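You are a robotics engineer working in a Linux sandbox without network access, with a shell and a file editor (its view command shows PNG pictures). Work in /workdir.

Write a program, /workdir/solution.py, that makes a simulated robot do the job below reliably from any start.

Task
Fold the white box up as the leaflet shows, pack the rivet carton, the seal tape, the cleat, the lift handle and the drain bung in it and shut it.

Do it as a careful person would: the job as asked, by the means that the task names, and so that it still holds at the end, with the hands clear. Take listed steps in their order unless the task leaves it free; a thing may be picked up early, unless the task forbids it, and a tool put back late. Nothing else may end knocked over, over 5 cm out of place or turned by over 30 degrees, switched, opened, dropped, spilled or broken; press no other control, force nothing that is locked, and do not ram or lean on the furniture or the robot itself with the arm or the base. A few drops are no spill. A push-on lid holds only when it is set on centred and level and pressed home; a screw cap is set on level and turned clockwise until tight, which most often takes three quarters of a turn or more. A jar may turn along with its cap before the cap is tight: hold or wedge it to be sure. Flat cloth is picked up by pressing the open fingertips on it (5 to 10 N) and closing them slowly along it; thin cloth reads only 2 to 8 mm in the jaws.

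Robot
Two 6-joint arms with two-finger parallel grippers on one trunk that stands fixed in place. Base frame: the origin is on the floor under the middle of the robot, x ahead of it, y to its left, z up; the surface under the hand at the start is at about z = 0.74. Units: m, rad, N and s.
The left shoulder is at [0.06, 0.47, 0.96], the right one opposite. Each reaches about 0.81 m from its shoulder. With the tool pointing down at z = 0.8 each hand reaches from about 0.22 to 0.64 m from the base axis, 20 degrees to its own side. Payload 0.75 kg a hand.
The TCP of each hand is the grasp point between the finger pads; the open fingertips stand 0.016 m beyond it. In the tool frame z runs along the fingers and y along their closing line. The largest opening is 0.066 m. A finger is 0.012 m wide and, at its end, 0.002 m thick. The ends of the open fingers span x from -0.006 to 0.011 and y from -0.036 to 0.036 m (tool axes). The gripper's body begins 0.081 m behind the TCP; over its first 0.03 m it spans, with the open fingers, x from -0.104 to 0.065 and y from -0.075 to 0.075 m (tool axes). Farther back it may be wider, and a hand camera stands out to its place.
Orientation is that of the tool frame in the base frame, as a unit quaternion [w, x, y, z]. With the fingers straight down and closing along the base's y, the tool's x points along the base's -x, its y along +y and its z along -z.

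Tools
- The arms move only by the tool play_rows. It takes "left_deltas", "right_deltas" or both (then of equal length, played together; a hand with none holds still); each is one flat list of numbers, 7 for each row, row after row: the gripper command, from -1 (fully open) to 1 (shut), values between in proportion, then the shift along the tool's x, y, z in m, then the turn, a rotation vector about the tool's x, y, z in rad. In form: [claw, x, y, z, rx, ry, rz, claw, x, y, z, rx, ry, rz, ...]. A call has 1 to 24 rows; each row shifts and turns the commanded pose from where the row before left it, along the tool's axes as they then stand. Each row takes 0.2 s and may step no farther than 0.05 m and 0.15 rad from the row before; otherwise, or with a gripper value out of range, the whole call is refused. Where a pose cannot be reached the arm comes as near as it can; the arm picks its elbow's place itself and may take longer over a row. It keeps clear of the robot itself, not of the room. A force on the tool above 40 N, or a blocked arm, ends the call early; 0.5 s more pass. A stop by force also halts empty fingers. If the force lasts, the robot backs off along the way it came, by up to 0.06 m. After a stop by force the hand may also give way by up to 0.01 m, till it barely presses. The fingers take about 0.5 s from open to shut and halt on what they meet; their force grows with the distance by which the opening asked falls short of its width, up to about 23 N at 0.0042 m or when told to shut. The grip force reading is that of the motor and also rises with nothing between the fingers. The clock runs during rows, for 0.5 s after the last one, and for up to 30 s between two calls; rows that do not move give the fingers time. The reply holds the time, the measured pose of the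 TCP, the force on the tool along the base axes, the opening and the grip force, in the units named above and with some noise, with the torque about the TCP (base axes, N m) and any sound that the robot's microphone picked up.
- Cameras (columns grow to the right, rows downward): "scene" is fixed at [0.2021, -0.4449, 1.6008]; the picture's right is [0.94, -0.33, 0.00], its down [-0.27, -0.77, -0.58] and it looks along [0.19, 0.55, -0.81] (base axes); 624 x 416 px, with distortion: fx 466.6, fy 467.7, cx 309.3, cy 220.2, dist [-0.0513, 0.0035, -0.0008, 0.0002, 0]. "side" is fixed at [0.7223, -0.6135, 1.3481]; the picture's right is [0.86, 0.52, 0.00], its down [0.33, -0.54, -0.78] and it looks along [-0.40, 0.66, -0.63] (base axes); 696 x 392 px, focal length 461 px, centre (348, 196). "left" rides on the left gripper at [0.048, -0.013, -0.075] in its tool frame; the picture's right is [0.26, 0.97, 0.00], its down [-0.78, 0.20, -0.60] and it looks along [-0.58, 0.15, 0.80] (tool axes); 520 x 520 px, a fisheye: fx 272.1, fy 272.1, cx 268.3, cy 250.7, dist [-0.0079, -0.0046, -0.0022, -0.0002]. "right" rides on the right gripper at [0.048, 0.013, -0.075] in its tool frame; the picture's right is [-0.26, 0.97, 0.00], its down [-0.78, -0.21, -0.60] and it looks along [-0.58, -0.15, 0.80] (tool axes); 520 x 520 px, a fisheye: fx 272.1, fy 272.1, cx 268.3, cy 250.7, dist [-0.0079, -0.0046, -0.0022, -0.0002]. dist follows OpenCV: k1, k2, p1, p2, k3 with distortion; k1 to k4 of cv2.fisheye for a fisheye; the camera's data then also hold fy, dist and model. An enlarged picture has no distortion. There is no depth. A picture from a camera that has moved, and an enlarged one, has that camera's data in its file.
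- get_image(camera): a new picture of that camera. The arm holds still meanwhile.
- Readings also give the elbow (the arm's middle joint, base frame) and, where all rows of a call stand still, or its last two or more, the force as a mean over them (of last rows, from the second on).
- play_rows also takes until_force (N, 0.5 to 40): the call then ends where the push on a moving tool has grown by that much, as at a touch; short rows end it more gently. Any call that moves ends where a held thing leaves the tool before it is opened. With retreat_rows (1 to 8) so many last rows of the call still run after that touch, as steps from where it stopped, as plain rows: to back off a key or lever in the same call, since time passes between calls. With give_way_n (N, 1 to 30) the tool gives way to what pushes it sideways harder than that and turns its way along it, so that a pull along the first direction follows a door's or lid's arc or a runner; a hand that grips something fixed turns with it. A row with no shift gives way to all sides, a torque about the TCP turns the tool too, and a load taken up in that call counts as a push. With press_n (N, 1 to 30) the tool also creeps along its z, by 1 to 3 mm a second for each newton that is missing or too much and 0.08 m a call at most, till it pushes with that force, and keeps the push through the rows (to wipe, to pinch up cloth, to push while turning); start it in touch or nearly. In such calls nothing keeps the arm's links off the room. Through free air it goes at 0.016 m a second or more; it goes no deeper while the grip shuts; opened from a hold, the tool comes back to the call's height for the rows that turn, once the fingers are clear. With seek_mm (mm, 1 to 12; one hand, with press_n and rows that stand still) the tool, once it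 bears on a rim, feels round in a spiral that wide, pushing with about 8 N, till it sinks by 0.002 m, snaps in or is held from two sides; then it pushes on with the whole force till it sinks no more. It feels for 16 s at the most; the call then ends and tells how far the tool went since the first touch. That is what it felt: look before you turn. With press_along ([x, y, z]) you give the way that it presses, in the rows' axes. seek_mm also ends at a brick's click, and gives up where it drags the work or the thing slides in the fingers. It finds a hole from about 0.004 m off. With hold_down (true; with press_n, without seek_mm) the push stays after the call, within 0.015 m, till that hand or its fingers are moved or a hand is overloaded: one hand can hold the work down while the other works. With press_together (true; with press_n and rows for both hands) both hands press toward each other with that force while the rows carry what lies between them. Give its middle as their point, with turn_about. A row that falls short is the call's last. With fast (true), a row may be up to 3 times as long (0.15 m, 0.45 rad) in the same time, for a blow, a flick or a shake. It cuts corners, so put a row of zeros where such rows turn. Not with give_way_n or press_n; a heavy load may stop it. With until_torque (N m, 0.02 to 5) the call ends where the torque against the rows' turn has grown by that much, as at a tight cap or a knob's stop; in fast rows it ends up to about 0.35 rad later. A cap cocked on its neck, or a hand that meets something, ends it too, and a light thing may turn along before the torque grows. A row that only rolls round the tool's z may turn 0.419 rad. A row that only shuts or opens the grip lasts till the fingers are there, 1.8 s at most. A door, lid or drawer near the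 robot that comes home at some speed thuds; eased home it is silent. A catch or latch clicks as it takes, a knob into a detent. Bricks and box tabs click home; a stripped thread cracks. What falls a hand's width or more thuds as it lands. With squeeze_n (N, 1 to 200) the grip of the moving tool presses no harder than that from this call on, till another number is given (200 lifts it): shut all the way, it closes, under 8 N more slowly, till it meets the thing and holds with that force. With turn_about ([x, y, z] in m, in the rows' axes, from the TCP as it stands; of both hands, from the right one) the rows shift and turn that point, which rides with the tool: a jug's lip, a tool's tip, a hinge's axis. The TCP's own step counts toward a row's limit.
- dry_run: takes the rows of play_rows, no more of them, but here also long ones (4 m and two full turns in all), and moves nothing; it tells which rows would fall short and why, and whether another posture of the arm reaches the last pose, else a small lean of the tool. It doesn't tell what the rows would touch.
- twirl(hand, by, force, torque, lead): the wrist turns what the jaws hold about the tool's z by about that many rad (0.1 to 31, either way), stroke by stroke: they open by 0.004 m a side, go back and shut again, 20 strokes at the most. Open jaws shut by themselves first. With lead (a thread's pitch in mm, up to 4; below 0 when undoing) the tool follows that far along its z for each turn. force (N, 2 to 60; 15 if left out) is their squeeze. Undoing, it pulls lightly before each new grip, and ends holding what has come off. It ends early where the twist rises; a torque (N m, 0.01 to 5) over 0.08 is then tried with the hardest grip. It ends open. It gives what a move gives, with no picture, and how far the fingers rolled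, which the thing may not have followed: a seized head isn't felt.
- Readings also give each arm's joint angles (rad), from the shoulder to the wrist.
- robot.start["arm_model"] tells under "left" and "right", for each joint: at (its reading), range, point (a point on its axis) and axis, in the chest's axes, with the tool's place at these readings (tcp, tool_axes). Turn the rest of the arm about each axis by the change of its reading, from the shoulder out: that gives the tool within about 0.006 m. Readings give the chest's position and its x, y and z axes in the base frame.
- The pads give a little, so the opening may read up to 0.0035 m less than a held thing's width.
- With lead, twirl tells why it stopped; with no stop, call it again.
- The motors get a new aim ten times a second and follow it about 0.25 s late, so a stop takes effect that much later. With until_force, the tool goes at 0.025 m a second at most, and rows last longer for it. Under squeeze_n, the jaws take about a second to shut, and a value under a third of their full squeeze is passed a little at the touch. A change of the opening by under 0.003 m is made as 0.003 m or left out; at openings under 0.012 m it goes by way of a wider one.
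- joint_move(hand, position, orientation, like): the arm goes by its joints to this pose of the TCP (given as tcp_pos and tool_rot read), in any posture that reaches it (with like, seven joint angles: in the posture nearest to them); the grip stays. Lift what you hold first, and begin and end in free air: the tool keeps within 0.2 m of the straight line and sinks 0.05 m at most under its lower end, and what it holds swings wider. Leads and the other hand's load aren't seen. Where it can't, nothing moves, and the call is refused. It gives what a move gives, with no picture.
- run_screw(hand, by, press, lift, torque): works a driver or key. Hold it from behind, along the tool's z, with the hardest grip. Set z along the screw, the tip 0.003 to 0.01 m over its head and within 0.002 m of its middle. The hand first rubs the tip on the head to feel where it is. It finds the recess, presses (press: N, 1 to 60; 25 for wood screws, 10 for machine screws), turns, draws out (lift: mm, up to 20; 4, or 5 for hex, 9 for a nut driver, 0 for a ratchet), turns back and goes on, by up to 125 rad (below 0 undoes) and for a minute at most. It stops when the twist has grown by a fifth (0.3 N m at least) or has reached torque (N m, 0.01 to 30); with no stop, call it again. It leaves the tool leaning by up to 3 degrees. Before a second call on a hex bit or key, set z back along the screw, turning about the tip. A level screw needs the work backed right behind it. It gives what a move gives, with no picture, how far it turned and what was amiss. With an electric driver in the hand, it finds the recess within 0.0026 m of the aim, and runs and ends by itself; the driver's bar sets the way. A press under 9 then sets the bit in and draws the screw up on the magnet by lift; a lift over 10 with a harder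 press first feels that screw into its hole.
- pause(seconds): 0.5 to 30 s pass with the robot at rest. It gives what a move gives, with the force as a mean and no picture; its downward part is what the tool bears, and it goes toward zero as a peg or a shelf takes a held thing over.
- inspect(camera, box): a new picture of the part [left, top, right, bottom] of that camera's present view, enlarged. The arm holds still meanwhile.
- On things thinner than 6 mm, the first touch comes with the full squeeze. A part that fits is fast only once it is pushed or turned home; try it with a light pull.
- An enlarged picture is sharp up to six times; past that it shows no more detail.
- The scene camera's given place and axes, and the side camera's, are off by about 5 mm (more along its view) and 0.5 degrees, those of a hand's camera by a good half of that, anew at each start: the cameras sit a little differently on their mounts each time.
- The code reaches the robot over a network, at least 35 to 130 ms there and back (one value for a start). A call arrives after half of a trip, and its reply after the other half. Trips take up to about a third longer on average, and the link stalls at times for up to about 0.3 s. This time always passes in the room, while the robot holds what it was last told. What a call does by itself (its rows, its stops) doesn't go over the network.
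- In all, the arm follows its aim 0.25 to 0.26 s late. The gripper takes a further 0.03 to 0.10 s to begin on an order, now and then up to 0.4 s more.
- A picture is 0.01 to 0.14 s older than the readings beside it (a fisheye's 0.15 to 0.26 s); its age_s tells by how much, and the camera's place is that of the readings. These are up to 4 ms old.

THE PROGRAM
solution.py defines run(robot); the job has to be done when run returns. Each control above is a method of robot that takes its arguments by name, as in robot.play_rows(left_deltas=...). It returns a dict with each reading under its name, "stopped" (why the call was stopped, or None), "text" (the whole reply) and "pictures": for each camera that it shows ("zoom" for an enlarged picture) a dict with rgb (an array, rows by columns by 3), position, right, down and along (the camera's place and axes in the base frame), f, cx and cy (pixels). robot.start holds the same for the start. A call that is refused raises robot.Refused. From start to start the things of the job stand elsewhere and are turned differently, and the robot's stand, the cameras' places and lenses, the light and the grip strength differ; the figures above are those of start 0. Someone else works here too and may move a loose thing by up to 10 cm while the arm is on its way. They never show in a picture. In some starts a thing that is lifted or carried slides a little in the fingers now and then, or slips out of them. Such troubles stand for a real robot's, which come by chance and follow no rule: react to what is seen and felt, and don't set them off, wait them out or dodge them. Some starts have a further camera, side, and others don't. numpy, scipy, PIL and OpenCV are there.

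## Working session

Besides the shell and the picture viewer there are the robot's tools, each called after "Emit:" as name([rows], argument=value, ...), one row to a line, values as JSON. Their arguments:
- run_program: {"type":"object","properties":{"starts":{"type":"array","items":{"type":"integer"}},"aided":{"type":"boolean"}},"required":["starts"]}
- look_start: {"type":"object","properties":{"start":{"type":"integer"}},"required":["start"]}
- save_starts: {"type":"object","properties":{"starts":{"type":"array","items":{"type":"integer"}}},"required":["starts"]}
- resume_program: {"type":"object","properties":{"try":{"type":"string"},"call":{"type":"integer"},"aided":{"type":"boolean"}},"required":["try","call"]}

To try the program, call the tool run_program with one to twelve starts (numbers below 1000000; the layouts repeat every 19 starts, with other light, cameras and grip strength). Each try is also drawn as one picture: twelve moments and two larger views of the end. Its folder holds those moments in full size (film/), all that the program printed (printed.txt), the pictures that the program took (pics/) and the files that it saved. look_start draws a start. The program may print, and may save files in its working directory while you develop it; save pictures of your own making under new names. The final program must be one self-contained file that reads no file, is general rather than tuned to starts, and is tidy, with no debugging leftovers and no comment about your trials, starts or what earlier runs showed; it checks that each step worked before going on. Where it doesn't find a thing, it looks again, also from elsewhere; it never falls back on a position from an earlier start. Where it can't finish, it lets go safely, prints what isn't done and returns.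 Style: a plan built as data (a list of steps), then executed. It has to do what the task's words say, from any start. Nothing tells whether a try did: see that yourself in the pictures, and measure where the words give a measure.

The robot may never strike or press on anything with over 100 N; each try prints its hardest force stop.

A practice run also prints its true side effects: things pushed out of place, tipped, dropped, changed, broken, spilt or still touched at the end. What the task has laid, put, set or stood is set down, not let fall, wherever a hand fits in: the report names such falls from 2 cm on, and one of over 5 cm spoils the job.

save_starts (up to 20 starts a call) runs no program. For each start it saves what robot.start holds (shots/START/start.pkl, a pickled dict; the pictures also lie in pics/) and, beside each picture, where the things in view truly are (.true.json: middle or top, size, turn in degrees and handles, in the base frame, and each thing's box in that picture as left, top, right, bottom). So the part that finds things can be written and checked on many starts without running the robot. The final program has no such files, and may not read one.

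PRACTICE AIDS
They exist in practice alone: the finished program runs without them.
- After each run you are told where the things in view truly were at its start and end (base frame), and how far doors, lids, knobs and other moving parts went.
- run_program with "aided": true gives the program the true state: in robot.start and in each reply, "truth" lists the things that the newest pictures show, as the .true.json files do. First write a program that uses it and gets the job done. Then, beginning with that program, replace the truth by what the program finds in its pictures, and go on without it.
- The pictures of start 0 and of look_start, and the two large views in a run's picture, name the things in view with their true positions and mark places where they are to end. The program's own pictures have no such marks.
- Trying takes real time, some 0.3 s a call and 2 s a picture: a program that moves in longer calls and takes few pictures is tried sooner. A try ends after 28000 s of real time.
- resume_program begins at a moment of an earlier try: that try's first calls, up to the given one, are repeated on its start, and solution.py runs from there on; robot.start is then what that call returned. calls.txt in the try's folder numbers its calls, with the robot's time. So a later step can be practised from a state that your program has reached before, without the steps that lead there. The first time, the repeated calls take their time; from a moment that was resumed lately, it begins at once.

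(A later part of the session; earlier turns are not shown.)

```bash
cd /workdir && cat dev/ed.py && python3 - <<'E'
s=open('dev/moves.py').read()
s=s.replace('''def side_wedge(''','''def side_span(box, s, gap, angle=0, force=0):
    """The jaws span a side: the inner fingertip bears on its crease, the outer one lies lower, against its edge."""
    goal = swung(box, SIDES[s], at(box, (126 * s, -55, 3), -UP, 90, gap), angle - 3)
    return goal.but(push=rz(box.yaw) @ [-0.25 * s, 0, -1] * force)


def side_wedge(''',1)
open('dev/moves.py','w').write(s)
s=open('dev/job.py').read()
a=s.index('    def fold_side('); b=s.index('    def wedge_side(')
s=s[:a]+'''    def fold_side(self, s):
        name = SIDES[s]
        for roll_up in (self.span_side, self.pinch_ear):
            if self.box[name] < 3:
                roll_up(s)
                self.box[name] = 20
                self.go("left", side_push(self.box, s, 20, 20), 0.05)
                self.watch("left", shift=0.045, loose={name: (0, 40)})
        require(self.box[name] > 1, "the side did not come off the table")
        if self.box[name] < 14:
            self.wedge_side(s)
        if self.box[name] < 82:
            self.raise_side(s)

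    def span_side(self, s):
        """Roll the flat side up between the fingertips. The inner one holds by friction, so the squeeze begins gently."""
        rig = self.rig
        self.make_room(lambda box: [{"left": [side_span(box, s, 60, a) for a in (0, 25, 46)]}, side_hands(box, s)], rising=SIDES[s])
        self.go_alone("left", side_span(self.box, s, 60).but(UP * 0.017))
        self.watch("left")
        rig.move(left=side_span(self.box, s, 60).but(UP * 0.007))
        rig.settle("left", tries=3)
        for squeeze, *span in ((200, 60, 0, 3), (200, 50, 0, 3), (200, 50, 0, 22), (7, 36, 0, 22), (7, 36, 12, 28),
                               (12, 36, 13, 28), (12, 36, 28, 26), (12, 36, 46, 20)):
            rig.move(speed=0.04, rest=1, squeeze=squeeze, left=side_span(self.box, s, *span))
            show(f"span {span[1]} {rig.reply['left_gripper_force']}", "left")
        rig.move(rest=1, left=[side_span(self.box, s, 46, 28, 5), side_span(self.box, s, 58, 24)])

    def pinch_ear(self, s):
        """Roll the flat side up by its front ear, pinched by its edges."""
        rig = self.rig
        self.make_room(lambda box: [{"left": [ear_pinch(box, s, 105, -166, 50, 0)] + ear_roll(box, s, (25, 48))},
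                                    side_hands(box, s)], rising=SIDES[s])
        self.go_alone("left", ear_pinch(self.box, s, 105, -166, 50, 0).but(UP * 0.014))
        self.watch("left")
        box, slit = self.box, (102.3, 103.4, 101.2)[self.attempt % 3]
        rig.move(speed=0.03, left=ear_pinch(box, s, 105, -164, 50, 0))
        rig.creep("left", [ear_pinch(box, s, slit, v, 50, 0) for v in (-158, -153, -149, -145, -141, -136, -130)])
        rig.move(speed=0.03, left=ear_pinch(box, s, slit, -129.5, 50))
        rig.move(rest=1, left=ear_pinch(box, s, 104).but(gap=0.028))
        rig.move(speed=0.06, rest=3, left=ear_roll(box, s, [5], 8) + ear_roll(box, s, (12, 24, 36, 48), 17))
        show("roll", "left"), peek(r=0, cams=["left"])
        rig.move(speed=0.06, rest=1, left=ear_roll(box, s, [38], 10) + ear_roll(box, s, [28])
                 + [ear_roll(box, s, [22])[0].but(gap=0.048)])

'''+s[b:]
open('dev/job.py','w').write(s)
E
python3 dev/mk.py x5
```

```text
def ed(name,*pairs):
    p=f'/workdir/dev/{name}.py'; s=open(p).read()
    for a,b in zip(pairs[::2],pairs[1::2]):
        if a not in s: print('MISSING in',name,':',a[:70])
        s=s.replace(a,b)
    open(p,'w').write(s)
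def put(name,text):
    """replace (or append) the functions / methods given in text, by name"""
    import re
    p=f'/workdir/dev/{name}.py'; s=open(p).read()
    text=text.strip('\n'); ind=re.match(r' *',text).group()
    last=None
    for blk in re.split(rf'\n+(?={ind}(?:def|class) )',text):
        head=re.match(rf'{ind}(def|class) \w+',blk).group()
        m=re.search(rf'^{head}\b.*?(?=\n+ {{0,{len(ind)}}}[^ \n]|\n*\Z)',s,re.S|re.M)
        if m: s=s[:m.start()]+blk+s[m.end():]; last=m.start()+len(blk)
        elif last: blk=('\n\n' if ind else '\n\n\n')+blk; s=s[:last]+blk+s[last:]; last+=len(blk)
        else: s=s.rstrip('\n')+('\n\n' if ind else '\n\n\n')+blk+'\n'
    open(p,'w').write(s)
def cut(name,*fns):
    import re
    p=f'/workdir/dev/{name}.py'; s=open(p).read()
    for fn in fns:
        ind=re.search(rf'^( *)(def|class) {fn}\b',s,re.M).group(1)
        s=re.sub(rf'^{ind}(def|class) {fn}\b.*?(\n+(?= {{0,{len(ind)}}}[^ \n])|\Z)','',s,count=1,flags=re.S|re.M)
    open(p,'w').write(s)
```

Emit:
run_program(starts=[333,312,209,258], aided=true)

```text
start 333: the program ran to its end; ended at 332 s after 198 calls; force stops 0; side effects: kit box front is still touched; picture: runs/127_start333/film.png
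truly, at the start (base frame, m): white box middle [0.361, 0.203, 0.741], turned 33.0 degrees; rivet carton middle [0.633, -0.126, 0.75], turned 114.0 degrees; white box inside top [0.36, 0.205, 0.743], turned 33.0 degrees; seal tape middle [0.407, -0.085, 0.749], turned -85.0 degrees; cleat middle [0.513, -0.008, 0.749], turned 67.0 degrees; lift handle middle [0.262, -0.1, 0.75], turned -104.0 degrees; drain bung middle [0.391, -0.158, 0.75], turned -30.0 degrees; white box left side middle [0.255, 0.135, 0.741], turned to 0.0 degrees (shut 90.0, open 0.0); white box front wall middle [0.416, 0.118, 0.741], turned to -0.0 degrees (shut 90.0, open 0.0); white box back wall middle [0.306, 0.288, 0.741], turned to -0.0 degrees (shut 90.0, open 0.0); white box left front ear middle [0.31, 0.049, 0.741], turned to -0.0 degrees (shut 90.0, open 0.0); white box left back ear middle [0.2, 0.22, 0.741], turned to 0.0 degrees (shut 90.0, open 0.0); lamp rocker middle [0.37, -0.33, 0.759], turned -87.0 degrees; white box wall top middle [0.431, 0.095, 0.741], turned to -0.0 degrees (shut 90.0, open 0.0); white box inner wall middle [0.445, 0.071, 0.741], turned to -0.0 degrees (shut 90.0, open 0.0); white box right side middle [0.467, 0.271, 0.741], turned to 0.0 degrees (shut 90.0, open 0.0)
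truly, at the end (base frame, m): white box middle [0.426, 0.207, 0.742], turned -9.0 degrees; rivet carton middle [0.633, -0.126, 0.75], turned 114.0 degrees; white box inside top [0.426, 0.209, 0.743], turned -9.0 degrees; seal tape middle [0.407, -0.085, 0.749], turned -85.0 degrees; cleat middle [0.513, -0.008, 0.749], turned 67.0 degrees; lift handle middle [0.262, -0.1, 0.75], turned -104.0 degrees; drain bung middle [0.391, -0.158, 0.75], turned -30.0 degrees; white box front wall middle [0.411, 0.107, 0.741], turned to -0.0 degrees (shut 90.0, open 0.0); white box wall top middle [0.407, 0.079, 0.742], turned to 0.6 degrees (shut 90.0, open 0.0); white box inner wall middle [0.403, 0.052, 0.742], turned to 0.3 degrees (shut 90.0, open 0.0); white box left front ear middle [0.303, 0.122, 0.765], turned to -9.8 degrees (shut 90.0, open 0.0); white box left side middle [0.323, 0.223, 0.766], turned to 84.8 degrees (shut 90.0, open 0.0); white box right front ear middle [0.517, 0.09, 0.766], turned to -8.7 degrees (shut 90.0, open 0.0); white box left back ear middle [0.333, 0.322, 0.765], turned to -10.0 degrees (shut 90.0, open 0.0); white box right side middle [0.528, 0.192, 0.766], turned to 85.7 degrees (shut 90.0, open 0.0); white box back wall middle [0.441, 0.307, 0.742], turned to -0.0 degrees (shut 90.0, open 0.0)
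truly, parts that move: white box left side turns from 90 (shut) to 0 (open) degrees: 0 at the start, 0 to 148.6 on the way, 84.8 at the end; white box front wall turns from 90 (shut) to 0 (open) degrees: -0 at the start, -1.1 to 0.1 on the way, -0 at the end; white box back wall turns from 90 (shut) to 0 (open) degrees: -0 at the start, -0.4 to 0.2 on the way, -0 at the end; white box left front ear turns from 90 (shut) to 0 (open) degrees: -0 at the start, -28.1 to 1.2 on the way, -9.8 at the end; white box left back ear turns from 90 (shut) to 0 (open) degrees: 0 at the start, -28.4 to 0.1 on the way, -10 at the end; white box wall top turns from 90 (shut) to 0 (open) degrees: -0 at the start, -0 to 0.6 on the way, 0.6 at the end; white box inner wall turns from 90 (shut) to 0 (open) degrees: -0 at the start, -0 to 0.6 on the way, 0.3 at the end; white box right side turns from 90 (shut) to 0 (open) degrees: 0 at the start, 0 to 147.2 on the way, 85.7 at the end

start 312: the program ran to its end; ended at 367 s after 223 calls; force stops 1, the hardest at 40 N; side effects: kit box front is still touched; picture: runs/127_start312/film.png
truly, at the start (base frame, m): white box middle [0.414, 0.066, 0.741], turned -7.0 degrees; rivet carton middle [0.511, -0.313, 0.75], turned 100.0 degrees; white box inside top [0.415, 0.068, 0.743], turned -7.0 degrees; seal tape middle [0.512, -0.201, 0.749], turned 89.0 degrees; cleat middle [0.635, -0.118, 0.749], turned 175.0 degrees; lift handle middle [0.582, -0.198, 0.75], turned 102.0 degrees; drain bung middle [0.42, -0.189, 0.75], turned 17.0 degrees; white box left side middle [0.289, 0.081, 0.741], turned to 0.0 degrees (shut 90.0, open 0.0); lamp rocker middle [0.37, -0.38, 0.759], turned -87.0 degrees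; white box inner wall middle [0.396, -0.089, 0.741], turned to -0.0 degrees (shut 90.0, open 0.0); white box left front ear middle [0.277, -0.021, 0.741], turned to -0.0 degrees (shut 90.0, open 0.0); white box front wall middle [0.402, -0.034, 0.741], turned to -0.0 degrees (shut 90.0, open 0.0); white box wall top middle [0.399, -0.062, 0.741], turned to -0.0 degrees (shut 90.0, open 0.0); white box left back ear middle [0.301, 0.181, 0.741], turned to 0.0 degrees (shut 90.0, open 0.0); white box back wall middle [0.426, 0.167, 0.741], turned to -0.0 degrees (shut 90.0, open 0.0); voltmeter middle [0.455, -0.395, 0.754], turned -86.0 degrees
truly, at the end (base frame, m): white box middle [0.418, 0.173, 0.742], turned 6.0 degrees; rivet carton middle [0.511, -0.313, 0.75], turned 100.0 degrees; white box inside top [0.418, 0.175, 0.743], turned 6.0 degrees; seal tape middle [0.512, -0.201, 0.749], turned 89.0 degrees; cleat middle [0.635, -0.118, 0.749], turned 175.0 degrees; lift handle middle [0.582, -0.198, 0.75], turned 102.0 degrees; drain bung middle [0.42, -0.189, 0.75], turned 17.0 degrees; white box front wall middle [0.428, 0.072, 0.741], turned to -0.0 degrees (shut 90.0, open 0.0); white box wall top middle [0.431, 0.044, 0.742], turned to 0.7 degrees (shut 90.0, open 0.0); white box inner wall middle [0.434, 0.017, 0.742], turned to 0.5 degrees (shut 90.0, open 0.0); white box left front ear middle [0.32, 0.061, 0.766], turned to -13.0 degrees (shut 90.0, open 0.0); white box left side middle [0.316, 0.163, 0.766], turned to 86.9 degrees (shut 90.0, open 0.0); white box right front ear middle [0.537, 0.083, 0.766], turned to -12.8 degrees (shut 90.0, open 0.0); white box left back ear middle [0.299, 0.261, 0.766], turned to -13.2 degrees (shut 90.0, open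 0.0); white box right side middle [0.52, 0.183, 0.766], turned to 87.2 degrees (shut 90.0, open 0.0); white box back wall middle [0.408, 0.274, 0.742], turned to -0.0 degrees (shut 90.0, open 0.0)
truly, parts that move: white box left side turns from 90 (shut) to 0 (open) degrees: 0 at the start, 0 to 150 on the way, 86.9 at the end; white box inner wall turns from 90 (shut) to 0 (open) degrees: -0 at the start, -0 to 1.5 on the way, 0.5 at the end; white box left front ear turns from 90 (shut) to 0 (open) degrees: -0 at the start, -33.4 to -0 on the way, -13 at the end; white box front wall turns from 90 (shut) to 0 (open) degrees: -0 at the start, -2.9 to -0 on the way, -0 at the end; white box wall top turns from 90 (shut) to 0 (open) degrees: -0 at the start, -0 to 0.7 on the way, 0.7 at the end; white box left back ear turns from 90 (shut) to 0 (open) degrees: 0 at the start, -33.8 to 0.1 on the way, -13.2 at the end; white box back wall turns from 90 (shut) to 0 (open) degrees: -0 at the start, -0.1 to 0.6 on the way, -0 at the end; white box left lid wing turns from 90 (shut) to 0 (open) degrees: 0 at the start, 0 to 0.1 on the way, 0.1 at the end

start 209: the program ran to its end; ended at 302 s after 184 calls; force stops 0; side effects: kit box front is still touched; picture: runs/127_start209/film.png
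truly, at the start (base frame, m): white box middle [0.323, 0.141, 0.741], turned -16.0 degrees; rivet carton middle [0.587, -0.137, 0.75], turned -1.0 degrees; white box inside top [0.323, 0.143, 0.743], turned -16.0 degrees; seal tape middle [0.674, -0.138, 0.749], turned 147.0 degrees; cleat middle [0.443, -0.148, 0.749], turned -155.0 degrees; lift handle middle [0.492, -0.263, 0.75], turned 152.0 degrees; drain bung middle [0.324, -0.156, 0.75], turned 24.0 degrees; white box front wall middle [0.294, 0.044, 0.741], turned to -0.0 degrees (shut 90.0, open 0.0); white box wall top middle [0.287, 0.017, 0.741], turned to -0.0 degrees (shut 90.0, open 0.0); white box right side middle [0.444, 0.106, 0.741], turned to 0.0 degrees (shut 90.0, open 0.0); white box right front ear middle [0.415, 0.008, 0.741], turned to -0.0 degrees (shut 90.0, open 0.0); white box inner wall middle [0.279, -0.009, 0.741], turned to -0.0 degrees (shut 90.0, open 0.0); white box back wall middle [0.351, 0.238, 0.741], turned to -0.0 degrees (shut 90.0, open 0.0); lamp rocker middle [0.37, -0.33, 0.759], turned -87.0 degrees; white box left side middle [0.202, 0.177, 0.741], turned to 0.0 degrees (shut 90.0, open 0.0); white box right back ear middle [0.472, 0.203, 0.741], turned to 0.0 degrees (shut 90.0, open 0.0)
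truly, at the end (base frame, m): white box middle [0.445, 0.087, 0.742], turned -8.0 degrees; rivet carton middle [0.587, -0.137, 0.75], turned -1.0 degrees; white box inside top [0.446, 0.088, 0.743], turned -8.0 degrees; seal tape middle [0.674, -0.138, 0.749], turned 147.0 degrees; cleat middle [0.443, -0.148, 0.749], turned -155.0 degrees; lift handle middle [0.492, -0.263, 0.75], turned 152.0 degrees; drain bung middle [0.324, -0.156, 0.75], turned 24.0 degrees; white box front wall middle [0.432, -0.014, 0.741], turned to -0.0 degrees (shut 90.0, open 0.0); white box wall top middle [0.428, -0.041, 0.741], turned to 0.2 degrees (shut 90.0, open 0.0); white box inner wall middle [0.424, -0.069, 0.742], turned to 0.0 degrees (shut 90.0, open 0.0); white box left front ear middle [0.323, 0.0, 0.766], turned to -13.0 degrees (shut 90.0, open 0.0); white box left side middle [0.344, 0.1, 0.766], turned to 87.0 degrees (shut 90.0, open 0.0); white box right front ear middle [0.537, -0.029, 0.766], turned to -4.0 degrees (shut 90.0, open 0.0); white box left back ear middle [0.351, 0.2, 0.766], turned to -13.3 degrees (shut 90.0, open 0.0); white box right side middle [0.548, 0.072, 0.766], turned to 84.4 degrees (shut 90.0, open 0.0); white box back wall middle [0.459, 0.187, 0.742], turned to -0.0 degrees (shut 90.0, open 0.0)
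truly, parts that move: white box front wall turns from 90 (shut) to 0 (open) degrees: -0 at the start, -0 to 0.4 on the way, -0 at the end; white box wall top turns from 90 (shut) to 0 (open) degrees: -0 at the start, -0.1 to 0.2 on the way, 0.2 at the end; white box right side turns from 90 (shut) to 0 (open) degrees: 0 at the start, 0 to 144.1 on the way, 84.4 at the end; white box right front ear turns from 90 (shut) to 0 (open) degrees: -0 at the start, -17.4 to -0 on the way, -4 at the end; white box inner wall turns from 90 (shut) to 0 (open) degrees: -0 at the start, -0 to 0.1 on the way, 0 at the end; white box back wall turns from 90 (shut) to 0 (open) degrees: -0 at the start, -0.7 to 0.2 on the way, -0 at the end; white box left side turns from 90 (shut) to 0 (open) degrees: 0 at the start, 0 to 149.8 on the way, 87 at the end; white box right back ear turns from 90 (shut) to 0 (open) degrees: 0 at the start, -17.7 to 0 on the way, -4.4 at the end

start 258: the program ran to its end; ended at 377 s after 207 calls; force stops 1, the hardest at 41 N; side effects: kit box front is still touched; picture: runs/127_start258/film.png
truly, at the start (base frame, m): white box middle [0.436, 0.242, 0.741], turned 36.0 degrees; rivet carton middle [0.559, 0.044, 0.75], turned -89.0 degrees; white box inside top [0.435, 0.244, 0.743], turned 36.0 degrees; seal tape middle [0.622, -0.07, 0.749], turned -14.0 degrees; cleat middle [0.489, -0.026, 0.749], turned 74.0 degrees; lift handle middle [0.269, 0.052, 0.75], turned -88.0 degrees; drain bung middle [0.295, -0.041, 0.75], turned -7.0 degrees; white box left back ear middle [0.275, 0.249, 0.741], turned to 0.0 degrees (shut 90.0, open 0.0); white box left side middle [0.334, 0.168, 0.741], turned to 0.0 degrees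 (shut 90.0, open 0.0); white box back wall middle [0.376, 0.324, 0.741], turned to -0.0 degrees (shut 90.0, open 0.0); white box left lid wing middle [0.224, 0.335, 0.741], turned to 0.0 degrees (shut 90.0, open 0.0); white box lid middle [0.319, 0.401, 0.741], turned to 0.0 degrees (shut 90.0, open 0.0); white box left front ear middle [0.395, 0.085, 0.741], turned to -0.0 degrees (shut 90.0, open 0.0); white box front wall middle [0.496, 0.161, 0.741], turned to -0.0 degrees (shut 90.0, open 0.0); lamp rocker middle [0.37, -0.23, 0.759], turned -87.0 degrees; white box wall top middle [0.512, 0.138, 0.741], turned to -0.0 degrees (shut 90.0, open 0.0)
truly, at the end (base frame, m): white box middle [0.437, 0.221, 0.742], turned -8.0 degrees; rivet carton middle [0.559, 0.044, 0.75], turned -89.0 degrees; white box inside top [0.437, 0.223, 0.743], turned -8.0 degrees; seal tape middle [0.622, -0.07, 0.749], turned -14.0 degrees; lift handle middle [0.258, 0.041, 0.75], turned -72.0 degrees; drain bung middle [0.295, -0.041, 0.75], turned -7.0 degrees; white box front wall middle [0.422, 0.121, 0.741], turned to -0.0 degrees (shut 90.0, open 0.0); white box wall top middle [0.418, 0.093, 0.741], turned to 0.2 degrees (shut 90.0, open 0.0); white box inner wall middle [0.415, 0.066, 0.742], turned to 0.0 degrees (shut 90.0, open 0.0); white box left front ear middle [0.313, 0.136, 0.766], turned to -16.0 degrees (shut 90.0, open 0.0); white box left side middle [0.335, 0.235, 0.766], turned to 87.5 degrees (shut 90.0, open 0.0); white box right front ear middle [0.526, 0.105, 0.766], turned to -0.8 degrees (shut 90.0, open 0.0); white box left back ear middle [0.342, 0.335, 0.766], turned to -16.2 degrees (shut 90.0, open 0.0); white box right side middle [0.54, 0.206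, 0.766], turned to 83.7 degrees (shut 90.0, open 0.0); white box back wall middle [0.451, 0.321, 0.742], turned to -0.0 degrees (shut 90.0, open 0.0); white box right back ear middle [0.555, 0.306, 0.766], turned to -0.9 degrees (shut 90.0, open 0.0)
truly, parts that move: white box left back ear turns from 90 (shut) to 0 (open) degrees: 0 at the start, -39.9 to 0.1 on the way, -16.2 at the end; white box left side turns from 90 (shut) to 0 (open) degrees: 0 at the start, 0 to 151.6 on the way, 87.5 at the end; white box back wall turns from 90 (shut) to 0 (open) degrees: -0 at the start, -0.5 to 0.1 on the way, -0 at the end; white box left lid wing turns from 90 (shut) to 0 (open) degrees: 0 at the start, 0 to 0.1 on the way, 0.1 at the end; white box lid turns from 90 (shut) to 0 (open) degrees: 0 at the start, 0 to 0 on the way, 0 at the end; white box left front ear turns from 90 (shut) to 0 (open) degrees: -0 at the start, -39.5 to 1.3 on the way, -16 at the end; white box front wall turns from 90 (shut) to 0 (open) degrees: -0 at the start, -0 to 0.3 on the way, -0 at the end; white box wall top turns from 90 (shut) to 0 (open) degrees: -0 at the start, -0.1 to 0.2 on the way, 0.2 at the end
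```

```bash
cd /workdir && cp /tmp/solution_109.py solution.py; for d in runs/127*; do echo $d; grep "^[0-9]* span [1-9]\|span 0 [4-9]\|roll |\|~\|TROUBLE\|!!\|??\|Error" $d/out.txt | cut -c1-130; done
```

```text
runs/127_start209
80 span 0 4.5 | l [127.1 -51.9   1. ] e[ 1.   3.1 -0.8] F[ 8.3 -5.3 18.9] g45.1
81 span 12 8.3 | l [119.8 -47.1   5.4] e[-5.7  7.9 -1.4] F[10.5 -7.7 19.8] g44.2
82 span 13 9.8 | l [119.8 -47.1   6. ] e[-5.6  7.9 -1.2] F[10.6 -6.6 21.5] g44.2
83 span 28 10.0 | l [117.6 -47.   13. ] e[-5.5  8.  -0.2] F[ 6.7 -4.1 21.3] g44.2
84 span 46 0.0 | l [114.1 -49.7  15.2] e[-4.3  5.3 -4.1] F[-4.1  4.1 26. ] g33.9
    seen 91 1106/1249 far~7 off[ 0 -1]-0 far=7
  ?? call 100 (-1, 'left joints', 1) fold_side>wedge_side
  ?? call 101 (-2, 'left joints', 0) fold_side>wedge_side>lift
    seen 104 892/1112 far~28 off[ 0 -1]-0 far=28
  ?? call 105 (-2, 'left joints', 0) fold_side>raise_side>go
    seen 118 865/1055 far~84 ffe~-4 fbe~-5 off[ 0 -1]0 far=84 fbe=-4 ffe=-4
141 span 0 6.8 | l [-125.8  -52.3    1.5] e[ 0.2  2.7 -0.2] F[-2.9  0.6 21.7] g50.1
142 span 12 5.2 | l [-125.   -51.7    6.2] e[ 0.5  3.3 -0.6] F[-9.2  8.2 29.6] g49.6
143 span 13 12.1 | l [-124.9  -51.9    6.7] e[ 0.5  3.1 -0.6] F[-11.6  11.5  31. ] g49.3
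144 span 28 12.4 | l [-121.4  -53.5   12.9] e[ 1.7  1.5 -0.3] F[-14.2  11.6  32.4] g47.9
145 span 46 0.1 | l [-113.   -54.8   15.6] e[ 5.4  0.2 -3.7] F[-6.9  6.8 24.3] g35.3
    seen 151 940/1074 near~8 off[ 0 -1]0 near=8
  ?? call 167 (-4, 'left deck', 1) fold_side>wedge_side
  ?? call 168 (-2, 'left deck', 0) fold_side>wedge_side>lift
    seen 171 997/1300 near~29 off[-2 -1]-0 near=30
    seen 184 823/1037 near~86 nfe~-13 nbe~-8 off[-1 -1]-0 nbe=-13(-8) near=87 nfe=-13
runs/127_start258
  ?? call 46 (-2, 'right joints', 0) fold_side>span_side>make_room>slide>press
  ?? call 60 (-4, 'right things', 4) fold_side>span_side>make_room>slide
  ?? call 61 (-5, 'right things', 0) fold_side>span_side>make_room>slide>lift
78 span 0 5.7 | l [126.8 -54.1   1.1] e[ 0.8  0.9 -0.6] F[ 6.1 -2.  19.5] g47.1
79 span 12 5.7 | l [116.8 -49.8   5.2] e[-8.7  5.2 -1.6] F[12.4 -4.3 20.6] g46.7
80 span 13 10.1 | l [116.6 -49.7   5.5] e[-8.8  5.3 -1.7] F[12.  -4.6 21.4] g46.7
81 span 28 12.6 | l [114.3 -49.5  12.1] e[-8.8  5.5 -1.1] F[ 9.4 -4.7 21.3] g46.4
  !! call 82 ['stopped in row 3 (left hand): the held thing left the tool; the commanded pose is now the measured one'] stopped in
83 span 46 0.0 | l [111.5 -52.2  14.7] e[-6.9  2.8 -4.6] F[-5.6  2.9 20.6] g34.2
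    seen 89 1132/1200 far~5 off[-2 -1]0 far=6
    seen 116 869/973 far~26 off[-2 -1]-0 far=26
    seen 146 1006/1137 far~84 ffe~-1 fbe~-2 off[-4 -1]-0 far=84 fbe=-1 ffe=-1
157 span 0 5.5 | l [-125.8  -55.2    1.5] e[ 0.2 -0.2 -0.2] F[0.1 0.9 9.2] g52.1
158 span 0 5.4 | l [-125.5  -55.1    1.3] e[ 0.5 -0.1 -0.4] F[-4.3  2.4 24.1] g52.1
159 span 0 6.2 | l [-125.6  -55.1    1.3] e[ 0.5 -0.1 -0.4] F[-2.2  1.3 23.1] g52.1
160 span 12 6.3 | l [-123.4  -55.3    6.5] e[ 2.  -0.3 -0.3] F[-12.4   6.6  30.5] g51.3
161 span 13 12.1 | l [-123.2  -55.4    6.9] e[ 2.2 -0.4 -0.3] F[-14.5   8.9  33.8] g51.3
  !! call 162 ['stopped in row 4 (left hand): the force on the tool passed its limit at 41 N (the readings are from after the stop
  TROUBLE 162 fold the near side up - stopped in row 4 (left hand): the force on the tool passed its limit at 41 N (the readings a
    seen 174 1568/1840 near~5 nfe~1 nbe~-0 off[-3 -1]-0 nbe=0 nfe=1
  ?? call 191 (-4, 'left deck', 1) fold_side>wedge_side
  ?? call 192 (-2, 'left deck', 0) fold_side>wedge_side>lift
    seen 195 1042/1312 near~30 off[-3 -1]0 near=31
    seen 207 948/1102 near~87 nfe~-16 nbe~-16 off[-3 -1]0 nbe=-16 near=88 nfe=-16
runs/127_start312
  ?? call 14 (-3, 'left joints', 21) survey>tour
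  ?? call 16 (-1, 'left joints', 0) survey>tour
78 span 0 5.1 | l [128.9 -54.5   1.5] e[ 2.8  0.5 -0.2] F[ 6.1 -4.1 17.9] g45.4
79 span 12 5.0 | l [122.6 -49.1   5.8] e[-2.9  5.9 -1. ] F[10.2 -8.8 20.9] g43.9
80 span 13 11.6 | l [122.2 -49.2   6.2] e[-3.2  5.8 -1. ] F[11.6 -8.3 19.9] g43.8
81 span 28 0.0 | l [117.9 -49.   10.6] e[-5.1  6.  -2.6] F[ 5.2 -2.3 17.9] g36.9
82 span 46 0.1 | l [114.4 -49.8  15.7] e[-4.   5.2 -3.6] F[-2.4  4.8 24.5] g36.4
    seen 88 1024/1081 far~0 off[ 5 -1]-0 far=0
  !! call 118 ['stopped in row 12 (left hand): the held thing left the tool; the commanded pose is now the measured one'] stopped 
118 roll | l [ 112.1 -128.5   11.5] e[-5.   2.  -5.1] F[-1.6  6.6 23.9] g27.4
    seen 126 688/739 far~17 off[ 4 -2]0 far=17
    seen 144 534/605 far~87 ffe~-13 fbe~-13 off[ 4 -1]-0 far=87 fbe=-13 ffe=-13
170 span 0 7.0 | l [-126.7  -54.4    1. ] e[-0.7  0.6 -0.7] F[-2.2  2.4 24.8] g51.4
171 span 12 5.7 | l [-126.   -54.     6.3] e[-0.6  1.  -0.5] F[-8.6  9.5 31.7] g50.8
172 span 13 12.1 | l [-125.9  -54.1    6.7] e[-0.5  0.9 -0.6] F[-10.   11.4  33.3] g50.7
  !! call 173 ['stopped in row 3 (left hand): the force on the tool passed its limit at 40 N (the readings are from after the stop
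  TROUBLE 173 fold the near side up - stopped in row 3 (left hand): the force on the tool passed its limit at 40 N (the readings a
    seen 184 1521/1655 near~2 nfe~1 nbe~1 off[3 0]-0 nfe=0
197 span 0 6.8 | l [-127.   -57.7    1.3] e[-1.  -2.7 -0.4] F[-4.   1.8 23.3] g44.2
198 span 12 6.0 | l [-126.4  -57.5    6.2] e[-0.9 -2.5 -0.7] F[-10.4   9.4  30.5] g43.9
199 span 13 11.8 | l [-126.1  -57.6    6.5] e[-0.8 -2.6 -0.7] F[-10.4   9.   29.6] g43.8
200 span 28 11.7 | l [-120.5  -59.4   12.7] e[ 2.5 -4.4 -0.5] F[-10.4   9.1  30.7] g43.7
201 span 46 10.8 | l [-116.1  -59.9   19.7] e[ 2.3 -4.9  0.3] F[-9.6  8.3 29.5] g43.7
    seen 207 904/974 near~20 off[4 0]0 near=19
    seen 223 800/900 near~86 nfe~-13 nbe~-14 off[4 0]0 nbe=-13 near=87 nfe=-13
runs/127_start333
77 span 0 5.7 | l [128.6 -53.    1.3] e[ 2.5  2.  -0.4] F[ 3.7 -1.3 21.6] g47.0
78 span 12 6.3 | l [125.5 -49.9   5.8] e[ 0.1  5.1 -1. ] F[ 6.6 -5.4 19.4] g46.7
79 span 13 10.5 | l [125.4 -49.8   6. ] e[ 0.   5.2 -1.2] F[ 8.7 -8.8 20. ] g46.7
80 span 28 10.2 | l [123.3 -49.6  12.5] e[ 0.2  5.4 -0.7] F[ 4.6 -2.  22.1] g46.7
  !! call 81 ['stopped in row 2 (left hand): the held thing left the tool; the commanded pose is now the measured one'] stopped in
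82 span 46 0.1 | l [115.5 -51.1  14.1] e[-2.9  3.9 -5.2] F[ 0.7  3.3 26.9] g32.7
    seen 89 929/1050 far~5 off[-1  2]-0 far=5
    seen 102 934/1090 far~28 off[-2  2]0 far=28
    seen 116 778/902 far~86 ffe~-9 fbe~-9 off[-2  2]0 far=86 fbe=-9 ffe=-9
139 span 0 6.8 | l [-124.7  -53.4    1.5] e[ 1.3  1.6 -0.2] F[-4.7  2.6 25.5] g51.8
140 span 12 6.3 | l [-122.8  -53.9    6.5] e[ 2.7  1.1 -0.4] F[-13.4  10.3  33.2] g51.3
141 span 13 10.9 | l [-122.6  -54.     6.8] e[ 2.8  1.  -0.4] F[-13.4  10.9  33.8] g51.0
142 span 28 0.0 | l [-111.2  -55.1    9.5] e[11.8 -0.1 -3.7] F[-8.9  7.1 28.3] g32.1
143 span 46 0.0 | l [-108.2  -55.3   14.2] e[10.2 -0.3 -5.1] F[-6.9  5.4 24.9] g31.6
    seen 149 1064/1148 near~1 off[-2  0]0 near=0
175 roll | l [-113.  -133.7   13.6] e[ 4.1 -3.2 -3. ] F[-8.2  5.7 24.5] g33.8
  !! call 177 ['stopped in row 3 (left hand): the held thing left the tool; the commanded pose is now the measured one'] stopped i
    seen 183 962/1103 near~18 off[-2  0]0 near=18
    seen 198 973/1099 near~84 nfe~-10 nbe~-10 off[-2  0]-0 nbe=-10 near=85 nfe=-10
```

```bash
cd /workdir && python3 - <<'E'
exec(open('dev/ed.py').read())
ed('job','''        for squeeze, *span in ((200, 60, 0, 3), (200, 50, 0, 3), (200, 50, 0, 22), (7, 36, 0, 22), (7, 36, 12, 28),
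                               (12, 36, 13, 28), (12, 36, 28, 26), (12, 36, 46, 20)):
            rig.move(speed=0.04, rest=1, squeeze=squeeze, left=side_span(self.box, s, *span))
            show(f"span {span[1]} {rig.reply['left_gripper_force']}", "left")
''','''        for gap, squeeze, force, angles in ((60, 200, 3, [0]), (50, 200, 3, [0, 0]), (50, 200, 22, [0]), (36, 7, 22, [0, 0]),
                                            (36, 7, 25 + 3 * s, [12]), (36, 13, 25 + 3 * s, [13, 20, 27, 34, 41])):
            rig.move(speed=0.04, squeeze=squeeze, left=[side_span(self.box, s, gap, a, force) for a in angles])
            if angles[0]: show(f"span {angles[-1]} {rig.reply['left_gripper_force']}", "left")
''')
E
sed -i 's/UNTIL, TRIES = 3, 2/UNTIL, TRIES = 2, 2/' dev/x5.py; python3 dev/mk.py x5
```

```text
(no output)
```

Emit:
run_program(starts=[333,312,322,214,44], aided=true)

```text
start 333: the program ran to its end; ended at 197 s after 112 calls; force stops 0; side effects: kit box front is still touched; picture: runs/128_start333/film.png
truly, at the start (base frame, m): white box middle [0.361, 0.203, 0.741], turned 33.0 degrees; rivet carton middle [0.633, -0.126, 0.75], turned 114.0 degrees; white box inside top [0.36, 0.205, 0.743], turned 33.0 degrees; seal tape middle [0.407, -0.085, 0.749], turned -85.0 degrees; cleat middle [0.513, -0.008, 0.749], turned 67.0 degrees; lift handle middle [0.262, -0.1, 0.75], turned -104.0 degrees; drain bung middle [0.391, -0.158, 0.75], turned -30.0 degrees; white box left side middle [0.255, 0.135, 0.741], turned to 0.0 degrees (shut 90.0, open 0.0); white box front wall middle [0.416, 0.118, 0.741], turned to -0.0 degrees (shut 90.0, open 0.0); white box back wall middle [0.306, 0.288, 0.741], turned to -0.0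 degrees (shut 90.0, open 0.0); white box left front ear middle [0.31, 0.049, 0.741], turned to -0.0 degrees (shut 90.0, open 0.0); white box left back ear middle [0.2, 0.22, 0.741], turned to 0.0 degrees (shut 90.0, open 0.0); lamp rocker middle [0.37, -0.33, 0.759], turned -87.0 degrees; white box wall top middle [0.431, 0.095, 0.741], turned to -0.0 degrees (shut 90.0, open 0.0); white box inner wall middle [0.445, 0.071, 0.741], turned to -0.0 degrees (shut 90.0, open 0.0); white box right side middle [0.467, 0.271, 0.741], turned to 0.0 degrees (shut 90.0, open 0.0)
truly, at the end (base frame, m): white box middle [0.352, 0.192, 0.742], turned 26.0 degrees; rivet carton middle [0.633, -0.126, 0.75], turned 114.0 degrees; white box inside top [0.351, 0.194, 0.743], turned 26.0 degrees; seal tape middle [0.407, -0.085, 0.749], turned -85.0 degrees; cleat middle [0.513, -0.008, 0.749], turned 67.0 degrees; lift handle middle [0.262, -0.1, 0.75], turned -104.0 degrees; drain bung middle [0.391, -0.158, 0.75], turned -30.0 degrees; white box front wall middle [0.396, 0.101, 0.741], turned to -0.0 degrees (shut 90.0, open 0.0); white box wall top middle [0.408, 0.076, 0.741], turned to 0.2 degrees (shut 90.0, open 0.0); white box inner wall middle [0.42, 0.051, 0.742], turned to 0.0 degrees (shut 90.0, open 0.0); white box right side middle [0.445, 0.237, 0.766], turned to 86.1 degrees (shut 90.0, open 0.0); white box left front ear middle [0.283, 0.045, 0.742], turned to 0.0 degrees (shut 90.0, open 0.0); white box right front ear middle [0.494, 0.147, 0.766], turned to -8.9 degrees (shut 90.0, open 0.0); white box right back ear middle [0.405, 0.329, 0.766], turned to -9.0 degrees (shut 90.0, open 0.0); white box left side middle [0.239, 0.137, 0.742], turned to 0.0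 degrees (shut 90.0, open 0.0); white box back wall middle [0.308, 0.284, 0.742], turned to -0.0 degrees (shut 90.0, open 0.0)
truly, parts that move: white box left side turns from 90 (shut) to 0 (open) degrees: 0 at the start, 0 to 0 on the way, 0 at the end; white box front wall turns from 90 (shut) to 0 (open) degrees: -0 at the start, -0 to -0 on the way, -0 at the end; white box back wall turns from 90 (shut) to 0 (open) degrees: -0 at the start, -0 to -0 on the way, -0 at the end; white box left front ear turns from 90 (shut) to 0 (open) degrees: -0 at the start, -0 to -0 on the way, 0 at the end; white box left back ear turns from 90 (shut) to 0 (open) degrees: 0 at the start, 0 to 0 on the way, 0 at the end; white box wall top turns from 90 (shut) to 0 (open) degrees: -0 at the start, -0 to 0.2 on the way, 0.2 at the end; white box inner wall turns from 90 (shut) to 0 (open) degrees: -0 at the start, -0 to -0 on the way, 0 at the end; white box right side turns from 90 (shut) to 0 (open) degrees: 0 at the start, 0 to 147.3 on the way, 86.1 at the end

start 312: the program ran to its end; ended at 257 s after 154 calls; force stops 0; side effects: kit box front is still touched; picture: runs/128_start312/film.png
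truly, at the start (base frame, m): white box middle [0.414, 0.066, 0.741], turned -7.0 degrees; rivet carton middle [0.511, -0.313, 0.75], turned 100.0 degrees; white box inside top [0.415, 0.068, 0.743], turned -7.0 degrees; seal tape middle [0.512, -0.201, 0.749], turned 89.0 degrees; cleat middle [0.635, -0.118, 0.749], turned 175.0 degrees; lift handle middle [0.582, -0.198, 0.75], turned 102.0 degrees; drain bung middle [0.42, -0.189, 0.75], turned 17.0 degrees; white box left side middle [0.289, 0.081, 0.741], turned to 0.0 degrees (shut 90.0, open 0.0); lamp rocker middle [0.37, -0.38, 0.759], turned -87.0 degrees; white box inner wall middle [0.396, -0.089, 0.741], turned to -0.0 degrees (shut 90.0, open 0.0); white box left front ear middle [0.277, -0.021, 0.741], turned to -0.0 degrees (shut 90.0, open 0.0); white box front wall middle [0.402, -0.034, 0.741], turned to -0.0 degrees (shut 90.0, open 0.0); white box wall top middle [0.399, -0.062, 0.741], turned to -0.0 degrees (shut 90.0, open 0.0); white box left back ear middle [0.301, 0.181, 0.741], turned to 0.0 degrees (shut 90.0, open 0.0); white box back wall middle [0.426, 0.167, 0.741], turned to -0.0 degrees (shut 90.0, open 0.0); voltmeter middle [0.455, -0.395, 0.754], turned -86.0 degrees
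truly, at the end (base frame, m): white box middle [0.284, 0.2, 0.742], turned 25.0 degrees; rivet carton middle [0.511, -0.313, 0.75], turned 100.0 degrees; white box inside top [0.284, 0.202, 0.743], turned 25.0 degrees; seal tape middle [0.512, -0.201, 0.749], turned 89.0 degrees; cleat middle [0.635, -0.118, 0.749], turned 175.0 degrees; lift handle middle [0.582, -0.198, 0.75], turned 102.0 degrees; drain bung middle [0.42, -0.189, 0.75], turned 17.0 degrees; white box front wall middle [0.327, 0.108, 0.741], turned to -0.0 degrees (shut 90.0, open 0.0); white box wall top middle [0.338, 0.083, 0.741], turned to 0.5 degrees (shut 90.0, open 0.0); white box inner wall middle [0.35, 0.058, 0.742], turned to 0.3 degrees (shut 90.0, open 0.0); white box right side middle [0.378, 0.243, 0.766], turned to 87.7 degrees (shut 90.0, open 0.0); white box left front ear middle [0.213, 0.055, 0.742], turned to 0.1 degrees (shut 90.0, open 0.0); white box right front ear middle [0.426, 0.154, 0.766], turned to -14.3 degrees (shut 90.0, open 0.0); white box right back ear middle [0.342, 0.336, 0.766], turned to -14.5 degrees (shut 90.0, open 0.0); white box left side middle [0.17, 0.148, 0.742], turned to 0.3 degrees (shut 90.0, open 0.0); white box back wall middle [0.242, 0.292, 0.742], turned to 0.0 degrees (shut 90.0, open 0.0)
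truly, parts that move: white box left side turns from 90 (shut) to 0 (open) degrees: 0 at the start, 0 to 0.3 on the way, 0.3 at the end; white box inner wall turns from 90 (shut) to 0 (open) degrees: -0 at the start, -0 to 1.3 on the way, 0.3 at the end; white box left front ear turns from 90 (shut) to 0 (open) degrees: -0 at the start, -0 to 0.1 on the way, 0.1 at the end; white box front wall turns from 90 (shut) to 0 (open) degrees: -0 at the start, -1.3 to 0.1 on the way, -0 at the end; white box wall top turns from 90 (shut) to 0 (open) degrees: -0 at the start, -0 to 0.6 on the way, 0.5 at the end; white box left back ear turns from 90 (shut) to 0 (open) degrees: 0 at the start, 0 to 0.1 on the way, 0.1 at the end; white box back wall turns from 90 (shut) to 0 (open) degrees: -0 at the start, -0 to 0.3 on the way, 0 at the end; white box left lid wing turns from 90 (shut) to 0 (open) degrees: 0 at the start, 0 to 0.1 on the way, 0.1 at the end

start 322: the program ran to its end; ended at 156 s after 88 calls; force stops 0; side effects: kit box front is still touched; picture: runs/128_start322/film.png
truly, at the start (base frame, m): white box middle [0.362, 0.187, 0.741], turned 16.0 degrees; rivet carton middle [0.283, -0.16, 0.75], turned -20.0 degrees; white box inside top [0.362, 0.188, 0.743], turned 16.0 degrees; seal tape middle [0.555, -0.169, 0.749], turned 166.0 degrees; cleat middle [0.403, -0.036, 0.749], turned -156.0 degrees; lift handle middle [0.431, -0.117, 0.75], turned -31.0 degrees; drain bung middle [0.292, -0.063, 0.75], turned 0.0 degrees; lamp rocker middle [0.37, -0.33, 0.759], turned -87.0 degrees; white box left front ear middle [0.27, 0.053, 0.741], turned to -0.0 degrees (shut 90.0, open 0.0); white box left side middle [0.241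, 0.151, 0.741], turned to 0.0 degrees (shut 90.0, open 0.0); lamp rocker middle [0.37, -0.386, 0.759], turned -94.0 degrees; voltmeter middle [0.455, -0.345, 0.754], turned -86.0 degrees; white box front wall middle [0.391, 0.09, 0.741], turned to -0.0 degrees (shut 90.0, open 0.0); white box wall top middle [0.399, 0.063, 0.741], turned to -0.0 degrees (shut 90.0, open 0.0); white box inner wall middle [0.407, 0.037, 0.741], turned to -0.0 degrees (shut 90.0, open 0.0); white box left back ear middle [0.213, 0.248, 0.741], turned to 0.0 degrees (shut 90.0, open 0.0)
truly, at the end (base frame, m): white box middle [0.356, 0.185, 0.742], turned 19.0 degrees; rivet carton middle [0.283, -0.16, 0.75], turned -20.0 degrees; white box inside top [0.356, 0.187, 0.743], turned 19.0 degrees; seal tape middle [0.555, -0.169, 0.749], turned 166.0 degrees; cleat middle [0.403, -0.036, 0.749], turned -156.0 degrees; lift handle middle [0.431, -0.117, 0.75], turned -31.0 degrees; drain bung middle [0.292, -0.063, 0.75], turned 0.0 degrees; white box front wall middle [0.39, 0.09, 0.741], turned to -0.0 degrees (shut 90.0, open 0.0); white box wall top middle [0.399, 0.063, 0.741], turned to 0.2 degrees (shut 90.0, open 0.0); white box inner wall middle [0.408, 0.037, 0.742], turned to -0.0 degrees (shut 90.0, open 0.0); white box right side middle [0.454, 0.219, 0.766], turned to 84.7 degrees (shut 90.0, open 0.0); white box left front ear middle [0.271, 0.047, 0.742], turned to 0.1 degrees (shut 90.0, open 0.0); white box right front ear middle [0.49, 0.123, 0.766], turned to -5.2 degrees (shut 90.0, open 0.0); white box right back ear middle [0.424, 0.315, 0.766], turned to -5.5 degrees (shut 90.0, open 0.0); white box left side middle [0.237, 0.144, 0.742], turned to 0.0 degrees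 (shut 90.0, open 0.0); white box back wall middle [0.323, 0.281, 0.742], turned to -0.0 degrees (shut 90.0, open 0.0)
truly, parts that move: white box left front ear turns from 90 (shut) to 0 (open) degrees: -0 at the start, -0 to 0.1 on the way, 0.1 at the end; white box left side turns from 90 (shut) to 0 (open) degrees: 0 at the start, 0 to 0 on the way, 0 at the end; white box front wall turns from 90 (shut) to 0 (open) degrees: -0 at the start, -0 to 0.1 on the way, -0 at the end; white box wall top turns from 90 (shut) to 0 (open) degrees: -0 at the start, -0 to 0.2 on the way, 0.2 at the end; white box inner wall turns from 90 (shut) to 0 (open) degrees: -0 at the start, -0 to -0 on the way, -0 at the end; white box left back ear turns from 90 (shut) to 0 (open) degrees: 0 at the start, 0 to 0 on the way, 0 at the end; white box lid flap turns from 90 (shut) to 0 (open) degrees: 0 at the start, 0 to 0 on the way, 0 at the end; white box lid turns from 90 (shut) to 0 (open) degrees: 0 at the start, 0 to 0 on the way, 0 at the end

start 214: the program ran to its end; ended at 210 s after 121 calls; force stops 0; side effects: kit box front is still touched; picture: runs/128_start214/film.png
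truly, at the start (base frame, m): white box middle [0.388, 0.143, 0.741], turned -21.0 degrees; rivet carton middle [0.361, -0.146, 0.75], turned 108.0 degrees; white box inside top [0.388, 0.144, 0.743], turned -21.0 degrees; seal tape middle [0.649, -0.194, 0.749], turned -98.0 degrees; cleat middle [0.511, -0.297, 0.749], turned 33.0 degrees; lift handle middle [0.499, -0.056, 0.75], turned 178.0 degrees; drain bung middle [0.539, -0.183, 0.75], turned 31.0 degrees; white box front wall middle [0.352, 0.048, 0.741], turned to -0.0 degrees (shut 90.0, open 0.0); white box left side middle [0.27, 0.187, 0.741], turned to 0.0 degrees (shut 90.0, open 0.0); white box wall top middle [0.342, 0.022, 0.741], turned to -0.0 degrees (shut 90.0, open 0.0); white box left front ear middle [0.234, 0.091, 0.741], turned to -0.0 degrees (shut 90.0, open 0.0); white box inner wall middle [0.333, -0.004, 0.741], turned to -0.0 degrees (shut 90.0, open 0.0); white box back wall middle [0.423, 0.237, 0.741], turned to -0.0 degrees (shut 90.0, open 0.0); white box left back ear middle [0.305, 0.281, 0.741], turned to 0.0 degrees (shut 90.0, open 0.0); white box right side middle [0.506, 0.098, 0.741], turned to 0.0 degrees (shut 90.0, open 0.0); white box right front ear middle [0.47, 0.002, 0.741], turned to -0.0 degrees (shut 90.0, open 0.0)
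truly, at the end (base frame, m): white box middle [0.358, 0.241, 0.742], turned -1.0 degrees; rivet carton middle [0.361, -0.146, 0.75], turned 108.0 degrees; white box inside top [0.358, 0.242, 0.743], turned -1.0 degrees; seal tape middle [0.649, -0.194, 0.749], turned -98.0 degrees; cleat middle [0.511, -0.297, 0.749], turned 33.0 degrees; lift handle middle [0.499, -0.056, 0.75], turned 178.0 degrees; drain bung middle [0.539, -0.183, 0.75], turned 31.0 degrees; white box front wall middle [0.355, 0.139, 0.741], turned to -0.0 degrees (shut 90.0, open 0.0); white box wall top middle [0.355, 0.111, 0.741], turned to 0.2 degrees (shut 90.0, open 0.0); white box inner wall middle [0.354, 0.084, 0.742], turned to 0.0 degrees (shut 90.0, open 0.0); white box right side middle [0.461, 0.238, 0.766], turned to 84.9 degrees (shut 90.0, open 0.0); white box left front ear middle [0.229, 0.141, 0.742], turned to 1.0 degrees (shut 90.0, open 0.0); white box right front ear middle [0.462, 0.136, 0.766], turned to -5.6 degrees (shut 90.0, open 0.0); white box right back ear middle [0.467, 0.338, 0.766], turned to -5.9 degrees (shut 90.0, open 0.0); white box left side middle [0.232, 0.244, 0.742], turned to 0.0 degrees (shut 90.0, open 0.0); white box back wall middle [0.36, 0.342, 0.742], turned to 0.1 degrees (shut 90.0, open 0.0)
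truly, parts that move: white box front wall turns from 90 (shut) to 0 (open) degrees: -0 at the start, -0 to 0.1 on the way, -0 at the end; white box left side turns from 90 (shut) to 0 (open) degrees: 0 at the start, 0 to 0 on the way, 0 at the end; white box wall top turns from 90 (shut) to 0 (open) degrees: -0 at the start, -0.1 to 0.2 on the way, 0.2 at the end; white box left front ear turns from 90 (shut) to 0 (open) degrees: -0 at the start, -0 to 1 on the way, 1 at the end; white box inner wall turns from 90 (shut) to 0 (open) degrees: -0 at the start, -0 to 0.1 on the way, 0 at the end; white box back wall turns from 90 (shut) to 0 (open) degrees: -0 at the start, -0.1 to 0.1 on the way, 0.1 at the end; white box left back ear turns from 90 (shut) to 0 (open) degrees: 0 at the start, 0 to 0 on the way, 0 at the end; white box right side turns from 90 (shut) to 0 (open) degrees: 0 at the start, 0 to 144.9 on the way, 84.9 at the end

start 44: the program ran to its end; ended at 205 s after 109 calls; force stops 0; side effects: kit box front is still touched; picture: runs/128_start44/film.png
truly, at the start (base frame, m): white box middle [0.401, 0.099, 0.741], turned 8.0 degrees; rivet carton middle [0.508, -0.193, 0.75], turned 93.0 degrees; white box inside top [0.401, 0.1, 0.743], turned 8.0 degrees; seal tape middle [0.632, -0.188, 0.749], turned -16.0 degrees; cleat middle [0.434, -0.168, 0.749], turned -54.0 degrees; lift handle middle [0.326, -0.335, 0.75], turned -167.0 degrees; drain bung middle [0.341, -0.163, 0.75], turned -19.0 degrees; lamp rocker middle [0.37, -0.43, 0.759], turned -87.0 degrees; lamp rocker middle [0.37, -0.486, 0.759], turned -94.0 degrees; voltmeter middle [0.455, -0.445, 0.754], turned -86.0 degrees; white box left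 side middle [0.276, 0.082, 0.741], turned to 0.0 degrees (shut 90.0, open 0.0); white box left front ear middle [0.29, -0.02, 0.741], turned to -0.0 degrees (shut 90.0, open 0.0); lamp rocker middle [0.37, -0.542, 0.759], turned -88.0 degrees; white box front wall middle [0.414, -0.002, 0.741], turned to -0.0 degrees (shut 90.0, open 0.0); white box left back ear middle [0.263, 0.182, 0.741], turned to 0.0 degrees (shut 90.0, open 0.0); power outlet barrel middle [0.455, -0.52, 0.76], turned -90.0 degrees
truly, at the end (base frame, m): white box middle [0.326, 0.137, 0.742], turned 17.0 degrees; rivet carton middle [0.508, -0.193, 0.75], turned 93.0 degrees; white box inside top [0.325, 0.139, 0.743], turned 17.0 degrees; seal tape middle [0.632, -0.188, 0.749], turned -16.0 degrees; cleat middle [0.434, -0.168, 0.749], turned -54.0 degrees; lift handle middle [0.326, -0.335, 0.75], turned -167.0 degrees; drain bung middle [0.341, -0.163, 0.75], turned -19.0 degrees; white box front wall middle [0.356, 0.04, 0.741], turned to -0.0 degrees (shut 90.0, open 0.0); white box wall top middle [0.364, 0.013, 0.741], turned to 0.2 degrees (shut 90.0, open 0.0); white box inner wall middle [0.372, -0.013, 0.742], turned to 0.0 degrees (shut 90.0, open 0.0); white box right side middle [0.425, 0.167, 0.766], turned to 85.7 degrees (shut 90.0, open 0.0); white box left front ear middle [0.236, 0.002, 0.742], turned to 0.1 degrees (shut 90.0, open 0.0); white box right front ear middle [0.459, 0.071, 0.766], turned to -7.9 degrees (shut 90.0, open 0.0); white box right back ear middle [0.399, 0.264, 0.766], turned to -8.0 degrees (shut 90.0, open 0.0); white box left side middle [0.205, 0.1, 0.742], turned to 0.0 degrees (shut 90.0, open 0.0); white box back wall middle [0.296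, 0.234, 0.742], turned to -0.0 degrees (shut 90.0, open 0.0)
truly, parts that move: white box left side turns from 90 (shut) to 0 (open) degrees: 0 at the start, 0 to 0 on the way, 0 at the end; white box left front ear turns from 90 (shut) to 0 (open) degrees: -0 at the start, -0 to 0.1 on the way, 0.1 at the end; white box front wall turns from 90 (shut) to 0 (open) degrees: -0 at the start, -0 to 0.2 on the way, -0 at the end; white box left back ear turns from 90 (shut) to 0 (open) degrees: 0 at the start, 0 to 0 on the way, 0 at the end; white box lid flap turns from 90 (shut) to 0 (open) degrees: 0 at the start, 0 to 0 on the way, 0 at the end; white box left lid wing turns from 90 (shut) to 0 (open) degrees: 0 at the start, 0 to 0 on the way, 0 at the end; white box lid turns from 90 (shut) to 0 (open) degrees: 0 at the start, 0 to 0 on the way, 0 at the end; white box back wall turns from 90 (shut) to 0 (open) degrees: -0 at the start, -0.1 to -0 on the way, -0 at the end
```

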